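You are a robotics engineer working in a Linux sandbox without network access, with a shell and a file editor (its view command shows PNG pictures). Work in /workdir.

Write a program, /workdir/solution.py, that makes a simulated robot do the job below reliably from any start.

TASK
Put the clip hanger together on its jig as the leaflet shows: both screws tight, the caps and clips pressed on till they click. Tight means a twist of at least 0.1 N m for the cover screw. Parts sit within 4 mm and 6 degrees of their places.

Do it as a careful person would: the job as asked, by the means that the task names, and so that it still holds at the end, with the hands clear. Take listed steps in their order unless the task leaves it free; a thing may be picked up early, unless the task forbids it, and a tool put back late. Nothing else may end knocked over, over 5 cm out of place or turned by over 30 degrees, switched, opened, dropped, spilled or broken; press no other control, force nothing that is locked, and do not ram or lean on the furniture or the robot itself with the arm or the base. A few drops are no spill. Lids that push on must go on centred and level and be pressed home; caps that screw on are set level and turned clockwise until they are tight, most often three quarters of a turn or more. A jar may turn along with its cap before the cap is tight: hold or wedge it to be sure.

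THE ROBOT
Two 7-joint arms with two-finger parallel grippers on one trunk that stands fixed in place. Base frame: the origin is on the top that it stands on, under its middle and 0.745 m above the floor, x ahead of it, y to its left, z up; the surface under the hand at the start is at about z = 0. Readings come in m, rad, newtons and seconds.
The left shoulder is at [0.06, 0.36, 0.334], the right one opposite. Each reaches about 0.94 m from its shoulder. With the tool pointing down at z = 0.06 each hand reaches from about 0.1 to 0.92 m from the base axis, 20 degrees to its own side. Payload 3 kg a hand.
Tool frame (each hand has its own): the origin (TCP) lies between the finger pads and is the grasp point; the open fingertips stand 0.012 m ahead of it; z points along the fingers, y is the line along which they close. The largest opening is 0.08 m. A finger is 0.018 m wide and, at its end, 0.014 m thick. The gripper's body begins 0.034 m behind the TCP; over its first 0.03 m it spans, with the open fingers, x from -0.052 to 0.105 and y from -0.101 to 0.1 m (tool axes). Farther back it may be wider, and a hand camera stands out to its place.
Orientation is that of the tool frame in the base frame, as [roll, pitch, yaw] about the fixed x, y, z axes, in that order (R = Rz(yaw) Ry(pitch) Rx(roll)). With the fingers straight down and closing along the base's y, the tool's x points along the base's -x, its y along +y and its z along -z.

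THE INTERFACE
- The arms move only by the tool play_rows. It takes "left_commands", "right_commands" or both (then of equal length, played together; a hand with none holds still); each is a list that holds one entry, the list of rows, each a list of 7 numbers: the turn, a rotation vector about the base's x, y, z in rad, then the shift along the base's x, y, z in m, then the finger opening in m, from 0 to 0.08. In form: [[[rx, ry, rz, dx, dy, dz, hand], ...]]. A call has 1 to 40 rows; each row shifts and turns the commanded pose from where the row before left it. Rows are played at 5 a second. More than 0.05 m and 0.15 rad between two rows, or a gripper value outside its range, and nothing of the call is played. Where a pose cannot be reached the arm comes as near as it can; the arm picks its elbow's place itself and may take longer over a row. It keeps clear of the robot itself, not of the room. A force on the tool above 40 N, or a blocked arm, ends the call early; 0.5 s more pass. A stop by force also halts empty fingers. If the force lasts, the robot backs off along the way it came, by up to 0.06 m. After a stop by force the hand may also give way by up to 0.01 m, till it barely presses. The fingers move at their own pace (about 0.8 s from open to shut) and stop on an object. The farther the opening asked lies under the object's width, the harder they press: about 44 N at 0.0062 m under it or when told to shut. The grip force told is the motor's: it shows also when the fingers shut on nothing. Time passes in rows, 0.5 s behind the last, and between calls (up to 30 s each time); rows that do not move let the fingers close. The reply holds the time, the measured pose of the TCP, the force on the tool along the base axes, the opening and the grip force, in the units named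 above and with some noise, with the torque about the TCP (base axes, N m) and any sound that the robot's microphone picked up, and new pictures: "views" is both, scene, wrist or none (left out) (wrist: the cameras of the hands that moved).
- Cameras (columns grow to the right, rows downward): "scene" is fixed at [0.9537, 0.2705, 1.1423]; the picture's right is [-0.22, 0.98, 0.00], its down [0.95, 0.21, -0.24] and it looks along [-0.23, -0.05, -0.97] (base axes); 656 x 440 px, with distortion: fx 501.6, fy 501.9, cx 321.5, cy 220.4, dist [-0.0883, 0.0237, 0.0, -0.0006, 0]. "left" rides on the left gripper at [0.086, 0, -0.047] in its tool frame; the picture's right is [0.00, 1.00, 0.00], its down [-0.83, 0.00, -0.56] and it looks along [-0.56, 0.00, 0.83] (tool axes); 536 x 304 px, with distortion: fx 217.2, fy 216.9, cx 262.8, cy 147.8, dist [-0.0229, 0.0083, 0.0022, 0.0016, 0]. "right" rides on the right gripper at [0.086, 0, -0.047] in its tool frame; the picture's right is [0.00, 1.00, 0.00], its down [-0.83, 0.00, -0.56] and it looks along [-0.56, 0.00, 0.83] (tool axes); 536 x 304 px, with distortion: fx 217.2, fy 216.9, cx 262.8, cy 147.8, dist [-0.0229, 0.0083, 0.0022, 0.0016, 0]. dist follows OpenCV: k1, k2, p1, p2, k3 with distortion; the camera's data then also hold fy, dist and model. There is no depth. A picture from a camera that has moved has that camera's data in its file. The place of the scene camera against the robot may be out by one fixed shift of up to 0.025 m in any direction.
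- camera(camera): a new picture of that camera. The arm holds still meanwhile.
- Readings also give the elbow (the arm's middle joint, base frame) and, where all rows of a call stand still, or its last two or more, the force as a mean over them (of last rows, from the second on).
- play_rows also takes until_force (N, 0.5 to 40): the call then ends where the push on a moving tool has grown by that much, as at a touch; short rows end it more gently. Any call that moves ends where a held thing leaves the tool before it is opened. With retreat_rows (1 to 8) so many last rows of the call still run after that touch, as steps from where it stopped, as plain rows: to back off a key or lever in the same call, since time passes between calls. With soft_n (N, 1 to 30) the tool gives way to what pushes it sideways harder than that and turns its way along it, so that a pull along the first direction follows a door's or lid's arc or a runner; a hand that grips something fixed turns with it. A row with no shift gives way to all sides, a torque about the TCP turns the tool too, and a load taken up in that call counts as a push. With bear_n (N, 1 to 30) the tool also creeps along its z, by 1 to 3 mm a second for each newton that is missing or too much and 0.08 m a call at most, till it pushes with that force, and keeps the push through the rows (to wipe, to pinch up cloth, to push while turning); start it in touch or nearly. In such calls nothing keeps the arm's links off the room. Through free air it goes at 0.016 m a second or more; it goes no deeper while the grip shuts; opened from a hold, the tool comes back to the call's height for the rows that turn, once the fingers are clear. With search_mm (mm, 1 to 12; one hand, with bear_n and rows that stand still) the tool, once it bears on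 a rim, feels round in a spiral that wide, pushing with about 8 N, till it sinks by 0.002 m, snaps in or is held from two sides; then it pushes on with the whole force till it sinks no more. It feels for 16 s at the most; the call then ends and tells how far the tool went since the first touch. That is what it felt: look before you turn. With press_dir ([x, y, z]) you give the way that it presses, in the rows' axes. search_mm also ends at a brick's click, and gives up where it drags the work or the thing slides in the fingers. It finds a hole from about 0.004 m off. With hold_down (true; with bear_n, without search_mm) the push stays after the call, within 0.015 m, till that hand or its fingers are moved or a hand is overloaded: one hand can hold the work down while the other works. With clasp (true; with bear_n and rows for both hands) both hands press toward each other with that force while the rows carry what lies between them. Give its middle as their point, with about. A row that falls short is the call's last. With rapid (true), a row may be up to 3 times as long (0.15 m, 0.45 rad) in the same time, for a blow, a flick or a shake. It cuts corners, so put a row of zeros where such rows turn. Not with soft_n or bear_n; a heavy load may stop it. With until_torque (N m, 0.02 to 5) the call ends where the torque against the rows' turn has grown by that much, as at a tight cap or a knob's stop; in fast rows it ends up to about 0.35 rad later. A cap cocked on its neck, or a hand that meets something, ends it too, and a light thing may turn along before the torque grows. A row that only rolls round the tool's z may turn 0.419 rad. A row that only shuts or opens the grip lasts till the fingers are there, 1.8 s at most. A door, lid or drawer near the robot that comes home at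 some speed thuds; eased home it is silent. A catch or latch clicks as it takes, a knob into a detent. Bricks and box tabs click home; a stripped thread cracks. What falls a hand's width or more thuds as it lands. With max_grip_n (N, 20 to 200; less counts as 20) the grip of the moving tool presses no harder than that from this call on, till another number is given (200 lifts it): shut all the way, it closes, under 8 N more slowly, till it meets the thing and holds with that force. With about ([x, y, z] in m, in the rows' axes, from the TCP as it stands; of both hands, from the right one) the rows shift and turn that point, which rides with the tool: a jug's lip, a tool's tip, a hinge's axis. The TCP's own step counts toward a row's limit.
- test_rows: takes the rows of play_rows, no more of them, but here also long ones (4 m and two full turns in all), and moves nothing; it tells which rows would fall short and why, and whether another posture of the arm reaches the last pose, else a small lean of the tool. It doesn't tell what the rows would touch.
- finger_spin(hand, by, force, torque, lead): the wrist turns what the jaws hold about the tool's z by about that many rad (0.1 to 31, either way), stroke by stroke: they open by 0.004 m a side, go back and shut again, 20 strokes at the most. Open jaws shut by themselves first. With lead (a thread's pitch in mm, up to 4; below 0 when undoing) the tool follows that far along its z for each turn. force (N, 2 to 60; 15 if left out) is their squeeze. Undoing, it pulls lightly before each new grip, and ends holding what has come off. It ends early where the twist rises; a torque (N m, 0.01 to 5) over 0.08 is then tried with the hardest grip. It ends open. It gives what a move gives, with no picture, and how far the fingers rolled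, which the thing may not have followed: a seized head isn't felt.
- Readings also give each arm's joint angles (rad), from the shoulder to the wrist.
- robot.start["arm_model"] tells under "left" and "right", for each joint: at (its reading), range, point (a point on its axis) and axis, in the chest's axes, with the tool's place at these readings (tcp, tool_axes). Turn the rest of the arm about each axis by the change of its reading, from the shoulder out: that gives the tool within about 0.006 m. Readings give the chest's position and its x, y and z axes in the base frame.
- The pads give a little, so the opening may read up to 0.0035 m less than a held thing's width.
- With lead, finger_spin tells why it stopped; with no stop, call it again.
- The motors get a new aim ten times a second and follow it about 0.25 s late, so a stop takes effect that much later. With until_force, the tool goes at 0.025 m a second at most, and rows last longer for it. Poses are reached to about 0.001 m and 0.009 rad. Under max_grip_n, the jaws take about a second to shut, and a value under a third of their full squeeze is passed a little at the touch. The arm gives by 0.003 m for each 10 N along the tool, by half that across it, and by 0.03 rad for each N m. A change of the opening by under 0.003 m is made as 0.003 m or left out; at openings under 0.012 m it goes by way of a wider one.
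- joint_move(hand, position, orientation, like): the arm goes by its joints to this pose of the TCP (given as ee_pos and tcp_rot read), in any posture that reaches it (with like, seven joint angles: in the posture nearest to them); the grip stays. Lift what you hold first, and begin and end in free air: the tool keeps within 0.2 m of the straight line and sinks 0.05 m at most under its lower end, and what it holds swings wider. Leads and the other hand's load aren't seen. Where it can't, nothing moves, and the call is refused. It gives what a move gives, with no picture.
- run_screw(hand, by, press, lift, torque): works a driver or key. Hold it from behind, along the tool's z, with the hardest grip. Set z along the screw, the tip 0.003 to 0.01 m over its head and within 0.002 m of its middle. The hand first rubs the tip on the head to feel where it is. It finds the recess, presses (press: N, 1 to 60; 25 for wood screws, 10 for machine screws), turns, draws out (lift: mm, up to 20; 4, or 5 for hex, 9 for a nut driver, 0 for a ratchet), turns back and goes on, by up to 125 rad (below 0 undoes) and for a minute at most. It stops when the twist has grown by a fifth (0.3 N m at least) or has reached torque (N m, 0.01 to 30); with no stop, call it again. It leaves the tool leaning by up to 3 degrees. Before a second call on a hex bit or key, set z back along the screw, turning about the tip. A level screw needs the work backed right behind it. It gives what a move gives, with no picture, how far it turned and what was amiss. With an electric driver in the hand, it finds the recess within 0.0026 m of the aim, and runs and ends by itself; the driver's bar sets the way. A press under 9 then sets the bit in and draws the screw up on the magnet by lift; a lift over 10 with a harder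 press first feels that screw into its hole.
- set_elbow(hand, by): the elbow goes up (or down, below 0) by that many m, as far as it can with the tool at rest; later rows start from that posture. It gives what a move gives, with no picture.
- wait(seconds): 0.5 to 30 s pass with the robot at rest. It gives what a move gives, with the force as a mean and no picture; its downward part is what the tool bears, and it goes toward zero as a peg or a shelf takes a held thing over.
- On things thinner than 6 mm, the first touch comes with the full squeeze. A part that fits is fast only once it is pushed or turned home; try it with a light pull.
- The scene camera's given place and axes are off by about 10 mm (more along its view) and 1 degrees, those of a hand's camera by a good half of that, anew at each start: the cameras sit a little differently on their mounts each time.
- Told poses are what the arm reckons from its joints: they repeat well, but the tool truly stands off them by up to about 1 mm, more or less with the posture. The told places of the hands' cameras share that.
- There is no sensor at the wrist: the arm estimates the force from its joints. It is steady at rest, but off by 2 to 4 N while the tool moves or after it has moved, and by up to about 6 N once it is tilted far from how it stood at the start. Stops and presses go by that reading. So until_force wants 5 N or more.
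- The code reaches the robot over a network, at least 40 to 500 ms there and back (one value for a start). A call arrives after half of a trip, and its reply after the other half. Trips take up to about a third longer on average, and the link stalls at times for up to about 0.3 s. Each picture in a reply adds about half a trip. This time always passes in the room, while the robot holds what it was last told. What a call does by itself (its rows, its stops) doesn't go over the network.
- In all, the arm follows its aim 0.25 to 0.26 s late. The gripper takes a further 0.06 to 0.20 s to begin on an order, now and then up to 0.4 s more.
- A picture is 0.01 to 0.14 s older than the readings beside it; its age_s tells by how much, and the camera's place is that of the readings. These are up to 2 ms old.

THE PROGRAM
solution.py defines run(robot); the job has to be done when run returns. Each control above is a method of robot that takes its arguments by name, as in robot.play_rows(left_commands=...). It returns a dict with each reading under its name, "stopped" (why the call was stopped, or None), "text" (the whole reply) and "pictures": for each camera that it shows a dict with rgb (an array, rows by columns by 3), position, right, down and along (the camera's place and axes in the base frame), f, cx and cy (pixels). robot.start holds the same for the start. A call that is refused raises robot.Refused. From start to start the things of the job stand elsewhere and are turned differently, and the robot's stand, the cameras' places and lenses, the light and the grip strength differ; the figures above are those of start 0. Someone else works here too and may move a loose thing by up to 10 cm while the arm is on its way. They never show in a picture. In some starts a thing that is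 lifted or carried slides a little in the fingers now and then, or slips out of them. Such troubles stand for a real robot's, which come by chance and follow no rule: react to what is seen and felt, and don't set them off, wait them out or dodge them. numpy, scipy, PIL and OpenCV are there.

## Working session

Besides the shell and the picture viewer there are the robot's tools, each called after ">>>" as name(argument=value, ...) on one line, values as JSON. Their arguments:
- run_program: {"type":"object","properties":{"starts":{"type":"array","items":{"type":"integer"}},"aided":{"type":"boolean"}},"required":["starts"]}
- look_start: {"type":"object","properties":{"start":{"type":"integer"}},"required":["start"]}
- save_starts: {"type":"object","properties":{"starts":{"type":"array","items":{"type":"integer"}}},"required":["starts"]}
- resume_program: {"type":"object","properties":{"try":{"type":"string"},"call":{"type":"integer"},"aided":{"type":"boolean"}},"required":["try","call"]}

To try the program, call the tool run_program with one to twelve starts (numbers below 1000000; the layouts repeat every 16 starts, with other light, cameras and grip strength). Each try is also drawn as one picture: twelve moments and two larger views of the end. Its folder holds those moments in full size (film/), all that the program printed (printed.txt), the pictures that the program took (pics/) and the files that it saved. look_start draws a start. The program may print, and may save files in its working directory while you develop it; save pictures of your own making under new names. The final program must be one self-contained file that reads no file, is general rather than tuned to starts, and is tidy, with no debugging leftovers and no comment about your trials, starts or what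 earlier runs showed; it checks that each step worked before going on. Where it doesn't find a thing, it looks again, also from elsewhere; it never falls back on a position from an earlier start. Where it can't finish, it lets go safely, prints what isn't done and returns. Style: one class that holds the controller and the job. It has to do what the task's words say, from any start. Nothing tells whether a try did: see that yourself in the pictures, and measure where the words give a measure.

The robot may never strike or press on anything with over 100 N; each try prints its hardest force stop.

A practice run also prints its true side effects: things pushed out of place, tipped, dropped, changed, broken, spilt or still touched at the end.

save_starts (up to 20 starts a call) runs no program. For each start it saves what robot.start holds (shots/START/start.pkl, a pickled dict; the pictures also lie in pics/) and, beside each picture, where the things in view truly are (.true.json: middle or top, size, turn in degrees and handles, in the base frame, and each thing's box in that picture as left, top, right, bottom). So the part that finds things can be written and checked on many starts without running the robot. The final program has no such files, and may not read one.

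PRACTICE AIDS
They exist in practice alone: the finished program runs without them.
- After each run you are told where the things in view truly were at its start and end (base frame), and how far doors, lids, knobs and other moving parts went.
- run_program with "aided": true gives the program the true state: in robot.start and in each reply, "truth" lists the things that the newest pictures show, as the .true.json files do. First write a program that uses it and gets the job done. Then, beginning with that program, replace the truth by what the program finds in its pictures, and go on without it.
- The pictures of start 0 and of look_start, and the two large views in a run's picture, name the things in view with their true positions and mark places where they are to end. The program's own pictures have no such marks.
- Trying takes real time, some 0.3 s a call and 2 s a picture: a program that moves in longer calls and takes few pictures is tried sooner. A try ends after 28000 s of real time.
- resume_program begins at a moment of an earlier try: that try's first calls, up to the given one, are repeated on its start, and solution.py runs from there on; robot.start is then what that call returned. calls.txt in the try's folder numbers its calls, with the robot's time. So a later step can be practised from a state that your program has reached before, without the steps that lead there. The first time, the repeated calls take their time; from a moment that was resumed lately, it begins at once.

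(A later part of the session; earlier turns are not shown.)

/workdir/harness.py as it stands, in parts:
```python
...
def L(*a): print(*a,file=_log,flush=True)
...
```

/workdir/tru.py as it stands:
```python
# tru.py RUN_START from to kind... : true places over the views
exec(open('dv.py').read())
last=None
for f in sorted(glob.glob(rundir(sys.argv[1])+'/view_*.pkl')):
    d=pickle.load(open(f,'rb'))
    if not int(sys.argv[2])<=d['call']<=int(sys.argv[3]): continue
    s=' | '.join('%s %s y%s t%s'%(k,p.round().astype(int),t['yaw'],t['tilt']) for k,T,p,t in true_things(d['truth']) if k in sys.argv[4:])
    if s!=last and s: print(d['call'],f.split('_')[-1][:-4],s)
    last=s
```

```bash
cd /workdir && mkdir -p keep/src_080 && cp src/*.py keep/src_080/ && awk '/STEP clip1/{f=1} f' runs/080_start381/log.txt | cut -c1-200 | head -150; cat harness.py
```

```text
STEP clip1
   #762 1727s travel l   (681.7 688.2 58.5 y55.0 t0.2) w80.0 F [-0. -0. -0.] q-0.3/479  
   #763 1728s raiseelbow l set_elbow by=0.30 (681.7 688.0 58.7 y54.9 t0.1) w80.0 F [-3. -1. -2.] q-0.1/483  
   #764 1729s inspect l  views=wrist (681.6 687.9 58.5 y54.9 t0.1) w80.0 F [-2. -0. -2.] q-0.1/484  
  spot clip 0.91 (666.9 682.9 0.0 y25.0 t0.0)
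  spot clip 0.91 (666.7 682.7 0.0 y25.0 t0.0)
seek [v102] clip [671.4 672.9   7. ] 60 clip(667.2 681.9 0.0 y25.0 t0.0) True -> (666.7 682.7 0.0 y25.0 t0.0) 
  fit refine [50] 1.00 [-0.04 -0.72  0.8   0.02  0.63 -0.69]
  fit refine [50] 0.95 [ 0.69  0.14  0.    0.   -0.   -0.03]
measure clip(667.2 681.9 0.0 y25.0 t0.0) (666.7 682.7 0.0 y25.0 t0.0) [v102] -> [0.95 (667.5 682.4 0.0 y24.3 t0.0)] err [-0.4  1.3  0. ] yaw 0.3 tilt 0
  fit refine [50] 1.00 [-0.15  0.17  0.78  0.    0.59 -0.71]
  fit refine [50] 0.94 [ 0.67  0.14  0.    0.   -0.   -0.02]
measure clip(667.2 681.9 0.0 y25.0 t0.0) (667.2 681.9 0.0 y25.0 t0.0) [v102] -> [0.94 (667.5 682.4 0.0 y24.3 t0.0)] err [-0.4  1.3  0. ] yaw 0.3 tilt 0
inspect left clip(667.5 682.4 0.0 y24.3 t0.0) -> [v102] 
   #765 1732s travel l   (677.9 683.9 64.5 y-7.9 t0.0) w76.2 F [-2.  1. -0.] q0.1/493  
   #766 1734s travel l   (675.4 679.6 83.5 y-70.2 t0.2) w76.2 F [-2.  1. -1.] q0.3/502  
   #767 1736s raiseelbow l set_elbow by=0.30 (675.4 679.7 83.7 y-69.9 t0.2) w76.2 F [-2.  0. -1.] q0.3/502  
   #768 1738s travel l   (671.5 675.9 64.0 y-132.4 t0.1) w76.2 F [-2. -0. -0.] q0.5/485  
   #769 1739s raiseelbow l set_elbow by=0.30 (672.0 676.1 64.8 y-132.2 t0.1) w76.2 F [-1.  1. -0.] q0.4/490  
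   #770 1740s travel l   (670.7 674.6 61.7 y-155.6 t0.1) w76.2 F [-1.  0. -1.] q0.5/485  
   #771 1742s raiseelbow l set_elbow by=0.30 (670.6 674.2 61.7 y-155.5 t0.1) w76.2 F [-2. -1. -2.] q0.3/492  
   #772 1743s pick l  views=wrist (670.6 674.5 61.8 y-155.5 t0.1) w76.2 F [-2. -1. -2.] q0.3/492  
  fit isunmoved [50] 0.96 [-0.56  0.11 -0.05 -0.03 -2.01 -0.08]
  fit refine [50, 50] 0.89 [-0.16  0.03  0.51  0.17 -0.76  0.01]
  fit refine [50, 50] 0.77 [ 0.08  0.06  0.   -0.    0.   -0.03]
measure clip(667.5 682.4 0.0 y24.3 t0.0) (667.5 682.4 0.0 y24.3 t0.0) [v102 v103] -> [0.89 (667.3 682.4 0.5 y24.3 t0.8)] err [-0.6  1.2  0.5] yaw 0.3 tilt 0
   #773 1744s pick l   (670.7 674.6 47.8 y-155.5 t1.1) w76.2 F [-1.  0.  0.] q0.3/485  
   #774 1746s pick l  until_f=8 (670.5 674.1 16.3 y-155.5 t1.0) w76.2 F [-1. -0.  0.] q0.3/467  
   #775 1748s setfingers l   (670.4 674.4 16.6 y-155.5 t1.1) w63.0 F [-1. -0.  0.] q0.3/467  
pick left clip(667.3 682.4 0.5 y24.3 t0.8) {spot=(0.0 -10.0 5.0 y180.0 t0.0) pose=(0.0 -10.0 17.0 y180.0 t0.0) rest=(0.0 0.0 0.0 y0.0 t0.0) opening=75.50 cost=0.57} [v102] -> True 
take clip [(751.3 254.2 32.0 y90.0 t0.0)] -> [left (751.3 254.2 32.0 y90.0 t0.0)] 
   #776 1749s raiseelbow l set_elbow by=0.30 (670.3 674.6 16.6 y-155.5 t1.1) w63.0 F [-1. -0. -1.] q0.2/473  
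   #777 1754s travel l   (755.1 278.6 81.7 y-94.0 t0.4) w63.0 F [-2.  0. -1.] q0.1/500  
   #778 1755s travel l   (760.5 255.0 82.1 y-90.2 t0.1) w63.0 F [-1.  1. -0.] q0.1/493  
   #779 1756s aimat l  views=wrist (760.6 255.0 82.1 y-90.2 t0.1) w63.0 F [-2.  1. -0.] q0.1/493  
  fit locate [47, 4, 92, 64, 63, 112, 24, 24] 0.69 [-0.23 -0.12 -0.15 -0.14 -0.06 -0.12]
aim_at left (751.3 254.2 32.0 y90.0 t0.0) -> (761.6 253.4 47.8 y-90.1 t0.0) 
   #780 1758s insert l   (761.4 254.7 62.7 y-90.2 t0.1) w63.0 F [-2. -0. -1.] q0.1/481  
   #781 1759s aimat l  views=wrist (761.3 254.7 62.9 y-90.2 t0.1) w63.0 F [-3. -0. -1.] q0.1/481  
  fit locate [45, 4, 92, 62, 63, 112, 24, 24] 0.68 [-0.43  0.52 -0.11 -0.52  0.25 -0.29]
aim_at left (751.3 254.2 32.0 y90.0 t0.0) -> (761.0 253.1 47.8 y-90.2 t0.0) 
   #782 1761s settle l   (760.2 254.0 60.1 y-90.1 t0.2) w63.0 F [-1. -1. -1.] q0.1/481  
   #783 1763s settle l   (761.3 252.7 60.5 y-90.5 t0.3) w63.0 F [-2.  0.  0.] q0.0/480  
   #784 1767s lower l  until_f=7.00 (761.7 253.3 50.0 y-90.5 t0.2) w63.0 F [-0.  0.  2.] q0.0/474 row 14 (left hand): TOUCH 
   #785 1768s ease l   (761.1 253.4 50.2 y-90.5 t0.3) w63.0 F [ 1.  0. -0.] q0.0/475  
lower left (761.0 253.1 47.8 y-90.2 t0.0) 4 -> 2.18 
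   #786 1785s feel l  bear_n=10.00 search_=3.00 press_d=[0 0 -1] (761.2 252.8 49.9 y-90.6 t0.8) w63.0 F [8. 6. 3.] q0.0/473  {'the left tool went since the first touch': [-0.0005, -0.0004, -0.0002]}
feel left (761.0 253.1 47.8 y-90.2 t0.0) -> 2.08 
insert left (751.3 254.2 32.0 y90.0 t0.0) 10 -> True 
   #787 1786s press l   (761.0 252.8 49.9 y-90.5 t0.8) w63.0 F [8. 7. 4.] q0.0/473  
   #788 1787s press l   (761.0 252.8 49.7 y-90.6 t0.8) w63.0 F [8. 6. 7.] q0.0/473  
   #789 1788s press l   (761.1 252.8 49.6 y-90.6 t0.8) w63.0 F [ 6.  6. 10.] q0.0/473  
   #790 1790s press l   (761.0 252.8 49.6 y-90.6 t0.8) w63.0 F [ 8.  6. 10.] q0.0/473  
   #791 1791s press l   (761.0 252.7 49.6 y-90.6 t0.8) w63.0 F [ 7.  6. 12.] q0.0/473  
   #792 1792s press l   (761.0 252.7 49.5 y-90.6 t0.8) w63.0 F [ 6.  6. 14.] q0.0/473  
   #793 1793s press l   (760.9 252.7 49.4 y-90.6 t0.5) w63.0 F [ 8.  6. 15.] q0.0/473  
   #794 1794s press l   (760.8 252.6 48.6 y-90.5 t0.4) w62.7 F [11.  6. 15.] q0.0/473  
   #795 1795s press l   (760.8 252.6 48.4 y-90.5 t0.3) w62.7 F [10.  7. 17.] q0.0/473  
   #796 1796s press l   (761.0 252.5 48.0 y-90.5 t0.3) w62.7 F [10.  7. 19.] q0.0/473  
   #797 1797s press l   (761.8 252.8 46.5 y-90.6 t0.5) w62.7 F [14.  7. 17.] q0.0/470  {'heard': 'snap, pop, pop'}
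   #798 1799s press l   (761.8 252.8 46.6 y-90.6 t0.5) w62.7 F [5. 6. 5.] q0.0/470  
   #799 1801s setfingers l   (762.0 252.9 46.5 y-90.6 t0.6) w68.8 F [-3.  0. -2.] q0.0/470  
   #800 1802s letgo l   (756.8 249.2 71.6 y-91.0 t1.1) w68.8 F [-1. -1. -1.] q0.0/488  
   #801 1805s travel l   (743.2 224.2 112.0 y-32.3 t13.2) w79.7 F [-2. -0. -0.] q-0.1/479  
   #802 1807s travel l   (735.8 211.4 128.3 y0.1 t19.8) w79.7 F [-2.  1. -2.] q-0.2/459  
   #803 1808s raiseelbow l set_elbow by=0.30 (735.9 211.4 128.3 y0.0 t19.8) w79.7 F [-2.  1. -2.] q-0.2/459  
   #804 1809s review l  views=wrist (735.9 211.4 128.3 y0.0 t19.8) w79.7 F [-2.  1. -2.] q-0.2/459  
  fit locate [71] 0.78 [ 0.19  0.24 -0.09  0.01  0.06  0.05]
  fit review [92] 0.97 [ 0.55 -0.59 -0.    0.    0.   -0.15]
  fit review [71] 0.89 [-0.55  0.67  0.   -0.   -0.   -0.29]
  fit review [69] 0.88 [ 1.38  0.78  0.   -0.    0.   -0.55]
  fit review [102] 0.53 [-0.18  1.72  0.    0.    0.   -0.24]
  fit review [24] 0.00 [ 0.  0. -0.  0.  0. -0.]
  fit review [24] 0.94 [-1.71 -0.59  0.   -0.   -0.    0.  ]
  fit review [50] 0.85 [-0.66 -1.43 -0.    0.    0.   -2.93]
  fit check [50] 0.85 [ 0.    0.   -0.    0.    0.   -0.02]
check left clip(752.8 253.5 30.0 y87.1 t0.0) (751.3 254.2 30.0 y90.0 t0.0) -> True clip[-0.7 -1.4 -0.   0.   0.  -2.9]
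snap_on left clip(752.8 253.5 30.0 y87.1 t0.0) (751.3 254.2 32.0 y90.0 t0.0) -> True 
STATE clip1 804
STEP clip2
   #805 1810s raiseelbow l set_elbow by=0.30 (735.9 211.4 128.3 y0.0 t19.8) w79.7 F [-2.  1. -2.] q-0.2/459  
   #806 1815s travel l   (774.5 589.4 59.0 y49.8 t0.2) w79.7 F [-1.  1.  2.] q-0.4/429  
   #807 1816s raiseelbow l set_elbow by=0.30 (774.7 588.6 58.9 y49.7 t0.1) w79.7 F [-1. -1. -0.] q-0.3/435  
   #808 1817s inspect l  views=wrist (774.8 588.5 59.0 y49.7 t0.1) w79.7 F [-1. -1. -0.] q-0.3/435  
  spot clip 0.90 (754.7 581.6 0.0 y50.0 t0.0)
  spot clip 0.88 (754.5 581.3 0.0 y50.0 t0.0)
seek [v107] clip [762.6 575.4   7. ] 60 clip(755.0 581.8 0.0 y50.0 t0.0) True -> (754.5 581.3 0.0 y50.0 t0.0) 
  fit refine [50] 0.99 [ 0.95 -0.15  0.14  0.34  0.12 -0.83]
  fit refine [50] 0.98 [ 0.14 -0.03  0.    0.    0.   -0.26]
measure clip(755.0 581.8 0.0 y50.0 t0.0) (754.5 581.3 0.0 y50.0 t0.0) [v107] -> [0.98 (755.3 582.0 0.0 y48.9 t0.0)] err [-0.2  0.5  0. ] yaw -0.1 tilt 0
  fit refine [50] 0.99 [ 0.26 -0.09  0.12  0.36  0.1  -0.81]
  fit refine [50] 0.98 [ 0.12 -0.03  0.    0.    0.   -0.27]
measure clip(755.0 581.8 0.0 y50.0 t0.0) (755.0 581.8 0.0 y50.0 t0.0) [v107] -> [0.98 (755.3 582.0 0.0 y48.9 t0.0)] err [-0.2  0.5  0. ] yaw -0.1 tilt 0
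inspect left clip(755.3 582.0 0.0 y48.9 t0.0) -> [v107] 
   #809 1819s raiseelbow l set_elbow by=0.30 (774.8 588.5 59.0 y49.7 t0.1) w79.7 F [-1. -1. -0.] q-0.3/435  
   #810 1820s travel l   (762.5 574.5 61.4 y49.1 t0.2) w75.8 F [-2.  1. -2.] q-0.3/454  
   #811 1821s raiseelbow l set_elbow by=0.30 (762.4 574.7 61.3 y49.1 t0.1) w75.8 F [-1.  1. -2.] q-0.3/454  
   #812 1822s pick l  views=wrist (762.4 574.7 61.3 y49.1 t0.1) w75.8 F [-1.  1. -2.] q-0.3/454  
  fit isunmoved [50] 1.00 [ 0.22  0.04  0.31 -0.2  -0.13  0.05]
  fit refine [50, 50] 0.94 [-0.36  0.05  0.54 -0.3   0.31 -0.19]
  fit refine [50, 50] 0.91 [ 0.53 -0.04  0.   -0.   -0.    0.23]
measure clip(755.3 582.0 0.0 y48.9 t0.0) (755.3 582.0 0.0 y48.9 t0.0) [v107 v108] -> [0.91 (755.4 582.2 0.0 y49.0 t0.0)] err [-0.1  0.6  0. ] yaw -0.0 tilt 0
   #813 1823s pick l   (762.9 574.7 47.6 y49.1 t0.2) w75.8 F [-1. -0.  0.] q-0.2/445  
   #814 1826s pick l  until_f=8 (762.6 574.9 16.9 y49.1 t0.1) w75.8 F [-2. -1. -0.] q-0.2/426  
   #815 1828s setfingers l   (762.4 574.8 16.4 y49.1 t0.1) w63.0 F [-2. -0.  0.] q-0.2/425  
pick left clip(755.4 582.2 0.0 y49.0 t0.0) {spot=(0.0 -10.0 5.0 y0.0 t0.0) pose=(0.0 -10.0 17.0 y0.0 t0.0) rest=(0.0 0.0 0.0 y0.0 t0.0) opening=75.50 cost=0.57} [v107] -> True 
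take clip [(749.4 83.9 32.0 y89.8 t0.0)] -> [left (749.4 83.9 32.0 y89.8 t0.0)] 
   #816 1828s raiseelbow l set_elbow by=0.30 (762.4 574.8 16.4 y49.1 t0.1) w63.0 F [-2. -0.  0.] q-0.2/425  
   #817 1834s travel l   (757.9 82.5 83.2 y89.6 t0.1) w63.0 F [-1.  0. -2.] q-0.3/446  
   #818 1835s raiseelbow l set_elbow by=0.30 (759.0 83.0 83.1 y89.6 t0.1) w63.0 F [-2.  1.  0.] q-0.1/450  
   #819 1836s aimat l  views=wrist (758.9 82.8 82.9 y89.6 t0.1) w63.0 F [-2.  1.  0.] q-0.1/450  
  fit locate [44, 8, 92, 63, 64, 104, 4, 24, 24, 50] 0.62 [-1.84 -2.27  1.45 -0.68  0.07  0.11]
aim_at left (749.4 83.9 32.0 y89.8 t0.0) -> (761.4 81.5 48.9 y89.9 t0.0) 
   #820 1838s insert l   (760.4 81.0 64.4 y89.6 t0.1) w63.0 F [-2.  0.  1.] q-0.1/436  
   #821 1839s aimat l  views=wrist (760.1 81.0 64.2 y89.6 t0.1) w63.0 F [-2.  0. -0.] q-0.1/436  
  fit locate [42, 8, 92, 61, 62, 102, 4, 24, 24, 50] 0.59 [-1.4  -2.11  1.37 -0.74 -0.23  0.01]
aim_at left (749.4 83.9 32.0 y89.8 t0.0) -> (761.1 81.6 48.9 y89.8 t0.0) 
   #822 1841s settle l   (760.2 81.6 61.1 y90.0 t0.4) w63.0 F [-2. -0. -1.] q-0.1/435  
   #823 1843s settle l   (761.0 81.7 62.2 y89.5 t0.3) w63.0 F [-2.  2. -1.] q-0.1/435  
   #824 1847s lower l  until_f=7.00 (762.1 81.7 49.1 y89.5 t0.3) w62.7 F [-1.  0.  1.] q-0.1/425 row 15 (left hand): TOUCH 
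   #825 1848s ease l   (761.4 81.9 49.3 y89.5 t0.2) w62.7 F [-1. -0.  0.] q-0.1/426  
lower left (761.1 81.6 48.9 y89.8 t0.0) 4 -> 0.20 
insert left (749.4 83.9 32.0 y89.8 t0.0) 10 -> True 
   #826 1849s press l   (761.8 81.6 49.1 y89.5 t0.2) w62.7 F [-1.  1.  2.] q-0.1/426  
   #827 1850s press l   (761.6 81.7 49.1 y89.5 t0.3) w62.7 F [-0. -0.  3.] q-0.1/426  
   #828 1851s press l   (762.2 81.6 48.9 y89.5 t0.3) w62.7 F [1. 0. 4.] q-0.1/426  
   #829 1852s press l   (762.5 81.6 48.6 y89.5 t0.3) w62.7 F [-0.  1.  6.] q-0.1/425  
   #830 1854s press l   (762.6 81.6 48.4 y89.6 t0.3) w62.7 F [-1.  1.  8.] q-0.1/425  
   #831 1855s press l   (762.7 81.6 47.9 y89.6 t0.3) w62.7 F [1. 1. 9.] q-0.1/424  
   #832 1856s press l   (762.7 81.6 47.8 y89.6 t0.3) w62.7 F [ 0.  1. 10.] q-0.1/424  
   #833 1857s press l   (762.8 81.7 47.7 y89.7 t0.4) w62.7 F [ 0. -0. 12.] q-0.1/424  
   #834 1858s press l   (762.8 81.7 47.5 y89.7 t0.4) w62.7 F [-0.  0. 14.] q-0.1/424  
   #835 1859s press l   (762.7 81.7 47.4 y89.7 t0.4) w62.7 F [ 2. -0. 14.] q-0.1/424  
   #836 1860s press l   (762.8 81.7 47.0 y89.7 t0.4) w62.7 F [ 2.  0. 14.] q-0.1/424  
   #837 1862s press l   (763.0 81.9 46.2 y89.7 t0.4) w62.7 F [ 1.  1. 16.] q-0.1/423  
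   #838 1863s press l   (762.9 81.9 46.1 y89.7 t0.4) w62.7 F [ 3.  1. 17.] q-0.1/424  
   #839 1864s press l   (762.8 81.9 45.9 y89.7 t0.4) w62.7 F [ 3.  2. 18.] q-0.1/423  
   #840 1865s press l   (762.9 81.9 45.8 y89.7 t0.4) w62.7 F [ 2.  2. 20.] q-0.1/423  
   #841 1866s press l   (762.9 81.9 45.7 y89.7 t0.3) w62.7 F [ 0.  2. 24.] q-0.1/421  
   #842 1867s press l   (762.9 81.9 45.7 y89.7 t0.4) w62.7 F [ 3.  0. 24.] q-0.1/422  
   #843 1868s press l   (762.6 81.7 45.7 y89.7 t0.4) w62.7 F [ 2.  0. 26.] q-0.1/423  
   #844 1870s press l   (762.5 81.7 45.7 y89.7 t0.5) w62.7 F [ 5.  1. 26.] q-0.1/423  
   #845 1871s press l   (762.5 81.8 45.6 y89.7 t0.5) w62.7 F [ 4.  0. 28.] q-0.1/423  
   #846 1872s press l   (762.5 81.8 45.6 y89.7 t0.4) w62.7 F [ 3.  1. 30.] q-0.1/423  
   #847 1873s press l   (762.4 81.8 45.6 y89.7 t0.6) w62.7 F [ 6. -0. 32.] q-0.1/423  
   #848 1874s press l   (762.4 81.9 45.5 y89.8 t0.6) w62.7 F [ 5. -0. 34.] q-0.1/422  
   #849 1875s press l   (762.3 81.9 45.6 y89.8 t0.6) w62.7 F [ 7. -0. 35.] q-0.1/424  
   #850 1878s press l   (762.4 82.2 47.2 y89.5 t0.3) w62.7 F [0. 1. 2.] q-0.1/424  
   #851 1880s setfingers l   (762.3 82.2 47.2 y89.6 t0.3) w68.8 F [-2.  0. -2.] q-0.1/424  
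   #852 1881s letgo l   (761.3 82.1 74.7 y89.5 t0.3) w68.8 F [-1.  1. -1.] q-0.1/442  
import pickle as _pk, base64 as _b64, zlib as _zl, sys as _sys, traceback as _tb
_n=[0]; _tag=['']; _calls=[0]; _seen={}
_view=Assembler.view
def _who():
    f=_sys._getframe(2)
    while f and f.f_code.co_name in('snap','play','move','look','look_on_jig','<listcomp>','_logged','w'): f=f.f_back
    return f.f_code.co_name.replace('_','')
def _logged(self,camera,picture):
    v=_view(self,camera,picture); _n[0]+=1
    d=dict(vars(v)); d['rgb']=picture['rgb']; d['maps']=None; d['clear']=d['clear'].astype(np.uint8); d['truth']=self.reply.get('truth'); d['time']=self.reply.get('time_s'); d['call']=_calls[0]
    d['things']=[(t.kind,t.pose.copy(),t.fitted) for t in self.things]; d['held']={h:(x.thing.kind,x.pose.copy()) for h,x in self.held.items() if x}
    _pk.dump(d,open(f'view_{_n[0]:03d}_{_who()}{_tag[0]}.pkl','wb')); v.number=_n[0]
    return v
Assembler.view=_logged
_call=Assembler.call
_log=open('log.txt','w') if 'DV' not in globals() else None
def L(*a): print(*a,file=_log,flush=True)
def _counted(self,control,**k):
    r=_call(self,control,**k); _calls[0]+=1
    h=k.get('hand') or ('left' if 'left_commands' in k else 'right')
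    o=' '.join(f'{x[:7]}={S(y)}' for x,y in k.items() if 'commands' not in x and x not in('hand','position','orientation'))
    odd={x:y for x,y in r.items() if not (control=='set_elbow' and 'out of reach' in x) and not x.startswith(('left_','right_','chest','stopped in')) and 'joints allow' not in x and x not in('text','pictures','truth','time_s','stopped','stops so far') and not x.startswith('hardest')}
    L('   #%d %.0fs %s %s %s'%(_calls[0],r['time_s'],_who(),h[0],'' if control=='play_rows' else control),o or '',P(self.hand(h)),'w%.1f'%self.width(h),'F',np.round(r[h+'_contact_force'],0),str(np.round(r[h+'_joint angles'],2)) if self.flipped or control=='joint_move' else 'q%.1f/%d'%(r[h+'_joint angles'][2],1000*r[h+'_elbow'][2]),(r['stopped'] or '').replace('the force on the tool changed by as much as was asked','TOUCH').replace('it sank and bears again, or is held from two sides','SANK').split('; the commanded')[0].replace('stopped in ',''),odd or '')
    return r
Assembler.call=_counted
np.set_printoptions(suppress=True)
def P(T): return 'None' if T is None else '(%.1f %.1f %.1f y%.1f t%.1f)'%(*T[:3,3],yaw_of(T),tilt_of(T))
_KIND={'pinned yoke':('yoke',(0,0,11.5)),'brass hook':('hook',(0,43.5,7)),'left hanger arm':('left arm',(-96.5,-28.5,16.5)),'right hanger arm':('right arm',(96.5,-28.5,16.5)),
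 'yoke cover':('cover',(0,0,2.5)),'cranked trouser bar':('bar',(0,-12.5,7.5)),'cover screw':('screw',(0,0,7.5)),'domed cap':('cap',(0,0,8)),'trouser clip':('clip',(0,-10,7)),
 'fittings board':('board',(0,0,9)),'leaflet':('leaflet',(0,96,132.5)),'stubby screwdriver':('screwdriver',None)}
def true_things(truth):
    if isinstance(truth,dict): truth=truth['things']
    out=[]
    for t in truth or []:
        if t['name'] not in _KIND: continue
        k,c=_KIND[t['name']]; p=1000*np.array(t['centre'])
        T=frame(p[0],p[1],0) if c is None else frame(*p,t['yaw'])@shift(*-np.array(c))
        out.append((k,T,p,t))
    return out
def ERR(a,kind,pose):
    c=apply(pose,_KIND2[kind]); o=[x for x in true_things(a.reply.get('truth')) if x[0]==kind]
    if not o: return ''
    k,T,p,t=min(o,key=lambda x:norm(x[2]-c)); turn=MODELS[kind].turn
    return 'err %s yaw %.1f tilt %s'%((c-p).round(1),(yaw_of(pose)-t['yaw']+turn/2)%turn-turn/2,t['tilt'])
_KIND2={k:c or (0,0,52) for k,c in _KIND.values()}
def save(a,name):
    d={k:v for k,v in vars(a).items() if k not in('robot','reply')}; ms=[t.model for t in a.things]
    for t in a.things: t.model=None
    _pk.dump((_calls[0],_n[0],d),open(f'state_{name}.pkl','wb')); L('STATE',name,_calls[0])
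    for t,m in zip(a.things,ms): t.model=m
def restore(robot):
    a=Assembler.__new__(Assembler); _calls[0],_n[0],d=_pk.loads(_zl.decompress(_b64.b64decode(_STATE))); vars(a).update(d); a.robot=robot; a.reply=robot.start
    for t in a.things: t.model=MODELS[t.kind]; t.failures=0
    a.misses=getattr(a,'misses',[]); a.flipped=False
    return a
def trace(name,show=None,owner=None):
    f=getattr(Assembler,name)
    def w(self,*x,**k):
        r=f(self,*x,**k); L(name,*(S(y) for y in x),'->',S(r),show(self,r,*x) if show else ''); return r
    setattr(Assembler,name,w)
def S(y):
    if isinstance(y,np.ndarray): return P(y) if y.shape==(4,4) else str(y.round(1)) if y.size<8 else 'arr'
    if isinstance(y,(list,tuple)): return '['+' '.join(S(z) for z in y[:6])+']'
    if isinstance(y,SimpleNamespace): return y.kind+P(y.pose) if hasattr(y,'kind') else 'v%s'%y.number if hasattr(y,'number') else '{'+' '.join(k+'='+S(v) for k,v in vars(y).items() if k not in('grasp','grip','play','suits','width'))+'}'
    return '%.2f'%y if isinstance(y,(float,np.floating)) else str(y)
def TX(r): return ' | '.join(l for l in r['text'].split('\n') if not l.startswith(('right_','chest','left_joint','left_elbow','left_ee','left_tcp','truth')))
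def TR(a,name):
    t=a.reply.get('truth') or []
    if isinstance(t,dict): t=t['things']
    return [x for x in t if x['name']==name]
_s=spot
def spot(views,kind,*x):
    r=_s(views,kind,*x); L('  spot',kind,'%.2f'%r[0],P(r[1])); return r
_f=fit
def fit(layers,pose,spread,reaches):
    r=_f(layers,pose,spread,reaches)
    if reaches[-1]==1.5: L('  fit',_who(),[len(l[2]) for l in layers],'%.2f'%r[1],gap(np.eye(4),inv(pose)@r[0]).round(2))
    return r
trace('measure',lambda a,r,t,p,v:ERR(a,t.kind,r[1]))
for _x in('inspect','pick','find_again','put_down','lower','feel','aim_at','insert','take','seek'): trace(_x)
trace('check',lambda a,r,h,t,s:t.kind+str(gap(np.eye(4),inv(s)@t.pose).round(1)))
```

```bash
cd /workdir && python3 - <<'E'
import glob,re,collections,numpy as np
T=collections.defaultdict(list); C=collections.Counter(); pops=[]
for f in sorted(glob.glob('runs/0[6-8]*_start*/log.txt')):
    step=''; L=open(f).read().split('\n')
    for i,l in enumerate(L):
        if l.startswith('STEP'): step=l.split()[1]
        if l.startswith('touch ') and step.startswith(('secure','cap','clip')): T[step[:-1]].append((float(l.split('->')[1].split()[0]),f[5:17]))
        if l.startswith('check ') and step.startswith(('cap','clip')):
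            sh=[x for x in L[max(0,i-3):i] if 'fit check' in x]
            C[step[:-1],'True' in l]+=1
            if 'False' in l and step.startswith('cap'): print(f[5:17],step,sh[-1:] and sh[-1][:70],l[-50:])
        if 'pop' in l and "'heard'" in l: pops.append((f[5:17],step,l.split()[2],l.split("'heard'")[1]))
for k,v in T.items(): v.sort(); print(k,len(v),v[:4],v[-6:])
print(C)
for p in pops: print(p)
E
tail -30 runs/080_start381/printed.txt | cut -c1-200
```

```text
069_start295 cap1   fit check [24] 0.51 [-0.57 -0.66  0.    0.   -0.    0.  ]  t0.0) -> False cap[ 0.4 -2.2  0.   0.  -0.  -0. ]
079_start364 cap2   fit check [24] 0.37 [-0.   -0.05 -0.   -0.    0.   -0.  ]  t0.0) -> False cap[-1.9 -3.3 -0.   0.   0.  -0. ]
079_start365 cap2   fit check [24] 0.23 [-0.04 -0.02 -0.    0.   -0.   -0.  ]  t0.0) -> False cap[-4.  -0.6 -0.   0.  -0.  -0. ]
079_start366 cap2   fit check [24] 0.32 [-0.09  0.07 -0.    0.    0.    0.  ]  t0.0) -> False cap[-3.8 -0.3 -0.   0.   0.  -0. ]
079_start368 cap2   fit check [24] 0.22 [ 2.18 -2.57  0.    0.    0.    0.  ]  t0.0) -> False cap[ 0.8 -2.3  0.   0.   0.   0. ]
079_start370 cap2   fit check [24] 0.28 [-1.72 -2.21 -0.    0.   -0.    0.  ]  t0.0) -> False cap[-1.9 -3.7 -0.  -0.  -0.  -0. ]
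079_start371 cap2   fit check [24] 0.19 [-0.41 -0.06 -0.    0.   -0.    0.  ]  t0.0) -> False cap[-0.9 -3.3  0.   0.  -0.   0. ]
079_start377 cap2   fit check [24] 0.25 [-0.   -0.02 -0.    0.   -0.   -0.  ]  t0.0) -> False cap[-2.7 -2.  -0.   0.  -0.  -0. ]
secure 228 [(0.0, '069_start301'), (0.0, '069_start301'), (0.4, '077_start324'), (0.4, '079_start370')] [(2.2, '078_start359'), (2.2, '079_start368'), (2.5, '080_start393'), (2.9, '080_start381'), (3.3, '080_start393'), (5.1, '080_start381')]
cap 4 [(0.0, '079_start372'), (0.4, '079_start369'), (0.5, '077_start325'), (0.5, '079_start367')] [(0.0, '079_start372'), (0.4, '079_start369'), (0.5, '077_start325'), (0.5, '079_start367')]
clip 3 [(1.6, '080_start381'), (2.4, '078_start352'), (3.7, '078_start355')] [(1.6, '080_start381'), (2.4, '078_start352'), (3.7, '078_start355')]
Counter({('cap', True): 135, ('clip', True): 107, ('clip', False): 11, ('cap', False): 8})
('079_start368', 'cap2', 'setfingers', ": 'pop'}")
('079_start368', 'clip2', 'press', ": 'snap, pop, pop'}")
('080_start381', 'clip1', 'press', ": 'snap, pop, pop'}")
('080_start393', 'clip2', 'press', ": 'snap, pop, pop'}")
The clip hanger is put together.
['secure2 1049/2182'] 1051 calls 3069s real
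```

```bash
cd /workdir && awk '/STEP clip2/{f=1} f' runs/080_start381/log.txt | grep -v '^  fit\|^  spot\|press l\|travel\|raiseelbow\|settle' | cut -c1-190 | sed -n '22,120p'; python3 tru.py 080_381 790 1051 cap bar clip 2>&1 | cut -c1-200 | tail -30
```

```text
insert left (749.4 83.9 32.0 y89.8 t0.0) 10 -> True 
   #851 1880s setfingers l   (762.3 82.2 47.2 y89.6 t0.3) w68.8 F [-2.  0. -2.] q-0.1/424  
   #852 1881s letgo l   (761.3 82.1 74.7 y89.5 t0.3) w68.8 F [-1.  1. -1.] q-0.1/442  
   #856 1888s review l  views=wrist (735.0 127.0 131.7 y-0.0 t20.0) w79.7 F [-2. -1. -1.] q0.2/427  
check left clip(746.6 83.0 32.0 y92.7 t0.0) (749.4 83.9 32.0 y89.8 t0.0) -> True clip[-0.9  2.8 -0.   0.  -0.   2.9]
   #862 1901s lower l  until_f=6 (748.8 83.2 59.6 y-21.9 t0.1) w0.0 F [-2. -0.  2.] q0.2/446 row 14 (left hand): TOUCH 
   #863 1902s ease l   (748.9 83.9 59.8 y-21.9 t0.1) w0.0 F [-2. -0.  1.] q0.2/446  
lower left (748.4 83.9 58.0 y-21.9 t0.0) 3 6 -> 1.60 
touch left [748.4  83.9  46. ] 0 -> 1.60 
   #888 1933s presstop l   (748.6 83.5 77.8 y-21.9 t0.2) w0.0 F [-2.  0. -1.] q0.2/456  
snap_on left clip(746.6 83.0 32.0 y92.7 t0.0) (749.4 83.9 32.0 y89.8 t0.0) -> False 
   #894 1941s inspect l  views=wrist (757.7 65.1 90.9 y-86.9 t0.1) w79.7 F [-0.  2. -2.] q0.2/445  
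seek [v112] clip [756.6  83.5  39. ] 60 clip(746.6 83.0 32.0 y92.7 t0.0) True -> None 
measure clip(746.6 83.0 32.0 y92.7 t0.0) (746.6 83.0 32.0 y92.7 t0.0) [v112] -> [0.72 (744.1 82.5 32.9 y90.5 t8.9)] err [-8.  -1.4  0.3] yaw 0.5 tilt 10
measure clip(746.6 83.0 32.0 y92.7 t0.0) (746.2 82.6 46.7 y-85.2 t171.1) [v112] -> [0.87 (752.0 80.9 30.0 y89.0 t10.8)] err [ 0.1 -3.  -3. ] yaw -1.0 tilt 10
   #900 1953s walkround l  views=wrist (745.2 86.1 87.0 y163.4 t0.3) w79.7 F [-1.  0. -2.] q0.2/464  
   #909 1968s walkround l  views=wrist (778.8 88.3 87.2 y23.3 t0.4) w79.7 F [-2.  0. -1.] q-0.3/427  
inspect left clip(750.2 83.6 33.0 y89.6 t9.5) -> [v112] 
   #915 1978s pick l  views=wrist (762.3 83.9 92.9 y90.0 t9.4) w75.8 F [-2.  0. -2.] q-0.3/403  
measure clip(750.2 83.6 33.0 y89.6 t9.5) (750.2 83.6 33.0 y89.6 t9.5) [v112 v115] -> [0.98 (750.3 83.6 33.0 y89.8 t9.5)] err [-1.7 -0.5  0.3] yaw -0.2 tilt 10
   #916 1979s pick l   (762.1 83.6 78.5 y90.0 t9.4) w75.8 F [-1.  1. -0.] q-0.3/395  
   #917 1981s pick l  until_f=8 (761.9 83.9 48.0 y90.0 t9.4) w75.8 F [-2. -0. -0.] q-0.2/377  
   #918 1983s setfingers l   (763.4 83.9 48.4 y90.0 t9.0) w63.0 F [1. 0. 0.] q-0.2/376  
pick left clip(750.3 83.6 33.0 y89.8 t9.5) {spot=(0.0 -10.0 5.0 y0.0 t0.0) pose=(0.0 -10.0 17.0 y0.0 t0.0) rest=(0.0 0.0 0.0 y0.0 t0.0) opening=75.50 cost=0.57} [v112] -> True 
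take clip [(749.8 82.7 32.0 y89.6 t0.0)] -> [left (749.8 82.7 32.0 y89.6 t0.0)] 
   #922 1988s aimat l  views=wrist (758.7 83.0 82.8 y90.0 t0.2) w63.0 F [-2.  0. -2.] q-0.3/446  
aim_at left (749.8 82.7 32.0 y89.6 t0.0) -> (760.3 83.7 48.7 y90.0 t0.0) 
   #923 1989s insert l   (760.3 83.6 65.9 y90.2 t0.3) w63.0 F [ 1. -2.  1.] q-0.3/435  
   #924 1990s aimat l  views=wrist (760.1 83.7 65.9 y90.2 t0.2) w63.0 F [ 0. -2.  2.] q-0.3/435  
aim_at left (749.8 82.7 32.0 y89.6 t0.0) -> (760.3 83.3 48.7 y89.9 t0.0) 
   #927 1996s lower l  until_f=7.00 (759.9 84.0 63.8 y90.0 t0.5) w63.0 F [-2.  3.  1.] q-0.3/433 row 5 (left hand): TOUCH 
   #928 1997s ease l   (759.4 83.5 64.0 y89.9 t0.2) w63.0 F [-2.  5. -0.] q-0.3/435  
lower left (760.3 83.3 48.7 y89.9 t0.0) 4 -> 15.10 
   #929 2009s feel l  bear_n=10.00 search_=3.00 press_d=[0 0 -1] (762.6 85.9 49.9 y92.0 t0.6) w63.0 F [-3.  0.  1.] q-0.3/423 row 2 (left hand): SANK {'the left tool went since the first tou
feel left (760.3 83.3 48.7 y89.9 t0.0) -> 1.20 
insert left (749.8 82.7 32.0 y89.6 t0.0) 10 -> True 
   #947 2030s setfingers l   (762.2 86.8 45.2 y92.0 t0.6) w69.4 F [-0. -0. -1.] q-0.3/420  
   #948 2031s letgo l   (761.7 86.0 75.8 y92.0 t0.5) w69.4 F [-1.  0. -0.] q-0.3/438  
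   #952 2038s review l  views=wrist (735.8 126.6 127.2 y0.5 t20.2) w79.4 F [-2.  2. -2.] q0.0/424  
check left clip(748.4 84.5 30.0 y92.8 t0.0) (749.8 82.7 30.0 y89.6 t0.0) -> False clip[ 1.8  1.4 -0.   0.  -0.   3.2]
snap_on left clip(748.4 84.5 30.0 y92.8 t0.0) (749.8 82.7 32.0 y89.6 t0.0) -> True 
STATE clip2 952
STEP secure2
   #956 2050s lower l  until_f=6 (728.6 2.0 74.6 y-28.2 t0.4) w0.0 F [-1. -0.  0.] q0.1/438 row 14 (left hand): TOUCH 
   #957 2050s ease l   (728.6 2.2 74.6 y-28.2 t0.4) w0.0 F [-2. -0.  0.] q0.1/438  
lower left (727.9 2.8 69.5 y-28.1 t0.0) 3 6 -> 5.10 
touch left [727.9   2.8  57.5] 0 -> 5.10 
   #983 2082s presstop l   (728.1 2.6 88.6 y-28.1 t0.2) w0.0 F [-2. -0. -2.] q0.1/446  
is_home cap(727.9 2.8 42.0 y-60.0 t0.0) -> True 
   #987 2094s lower l  until_f=6 (726.7 336.7 72.4 y-2.0 t0.2) w0.0 F [-2.  1.  2.] q-0.0/520 row 14 (left hand): TOUCH 
   #988 2095s ease l   (725.7 336.5 72.5 y-2.0 t0.2) w0.0 F [-1.  0.  1.] q-0.0/520  
lower left (725.6 336.8 69.5 y-2.0 t0.0) 3 6 -> 2.90 
touch left [725.6 336.8  57.5] 0 -> 2.90 
   #997 2106s presstop l   (725.4 336.9 90.7 y-2.0 t0.2) w0.0 F [-1. -1. -2.] q-0.1/530  
is_home cap(725.6 336.8 42.0 y180.0 t0.0) -> False 
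   #1001 2118s lower l  until_f=6 (728.6 1.8 70.5 y-28.4 t0.1) w0.0 F [-2. -0.  1.] q0.1/435 row 14 (left hand): TOUCH 
   #1002 2119s ease l   (728.6 1.8 70.5 y-28.4 t0.2) w0.0 F [-2. -0.  1.] q0.1/435  
lower left (727.9 2.8 69.5 y-28.1 t0.0) 3 6 -> 1.00 
touch left [727.9   2.8  57.5] 0 -> 1.00 
   #1026 2148s presstop l   (727.3 2.4 88.5 y-28.4 t0.2) w0.0 F [-1.  0. -2.] q0.1/445  
is_home cap(727.9 2.8 42.0 y-60.0 t0.0) -> True 
   #1030 2160s lower l  until_f=6 (726.1 336.9 70.6 y-1.9 t0.0) w0.0 F [-3.  1.  4.] q-0.0/518  
lower left (725.6 336.8 69.5 y-2.0 t0.0) 3 6 -> 1.10 
touch left [725.6 336.8  57.5] 0 -> 1.10 
   #1049 2183s presstop l   (725.5 337.8 86.8 y-1.9 t0.4) w0.0 F [ 0. -0. -1.] q-0.0/528  
is_home cap(725.6 336.8 42.0 y180.0 t0.0) -> True 
STATE secure2 1049
END prep 130/289 yoke 175/408 hook 214/496 rightarm 256/579 leftarm 293/648 cover 323/699 screw1 408/979 screw2 510/1293 tight 565/1397 bar 593/1452 cap1 655/1553 cap2 707/1642 secure1 761/1
804 review bar [736 169  38] y90.0 t7 | cap [725   3  52] y171.0 t5 | clip [763 575   7] y49.0 t0 | cap [724 336  52] y158.0 t5 | clip [762 254  37] y89.0 t7
819 aimat bar [736 169  38] y90.0 t7 | cap [725   3  52] y171.0 t5 | clip [759  84  74] y90.0 t0 | cap [724 336  52] y158.0 t5 | clip [762 254  37] y89.0 t7
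821 aimat bar [736 169  38] y90.0 t7 | cap [725   3  52] y171.0 t5 | clip [760  83  55] y90.0 t0 | cap [724 336  52] y158.0 t5 | clip [762 254  37] y89.0 t7
856 review bar [737 169  38] y90.0 t7 | cap [724   3  52] y172.0 t5 | clip [762  84  38] y90.0 t10 | cap [725 336  52] y158.0 t5 | clip [763 254  37] y89.0 t7
894 inspect bar [737 169  38] y90.0 t7 | cap [725   3  52] y172.0 t5 | clip [763  84  38] y90.0 t10 | cap [726 336  52] y158.0 t5 | clip [763 254  37] y89.0 t7
922 aimat bar [735 170  47] y90.0 t7 | cap [725   5  69] y172.0 t7 | clip [759  83  72] y90.0 t1 | cap [724 336  52] y158.0 t6 | clip [761 254  41] y89.0 t7
924 aimat bar [735 170  47] y90.0 t9 | cap [725   6  69] y172.0 t9 | clip [760  84  55] y90.0 t1 | cap [724 336  53] y157.0 t6 | clip [761 255  40] y89.0 t9
952 review bar [737 171  38] y90.0 t7 | cap [733   7  53] y166.0 t33 | clip [762  86  37] y91.0 t7 | cap [724 336  52] y156.0 t5 | clip [762 256  37] y89.0 t7
```

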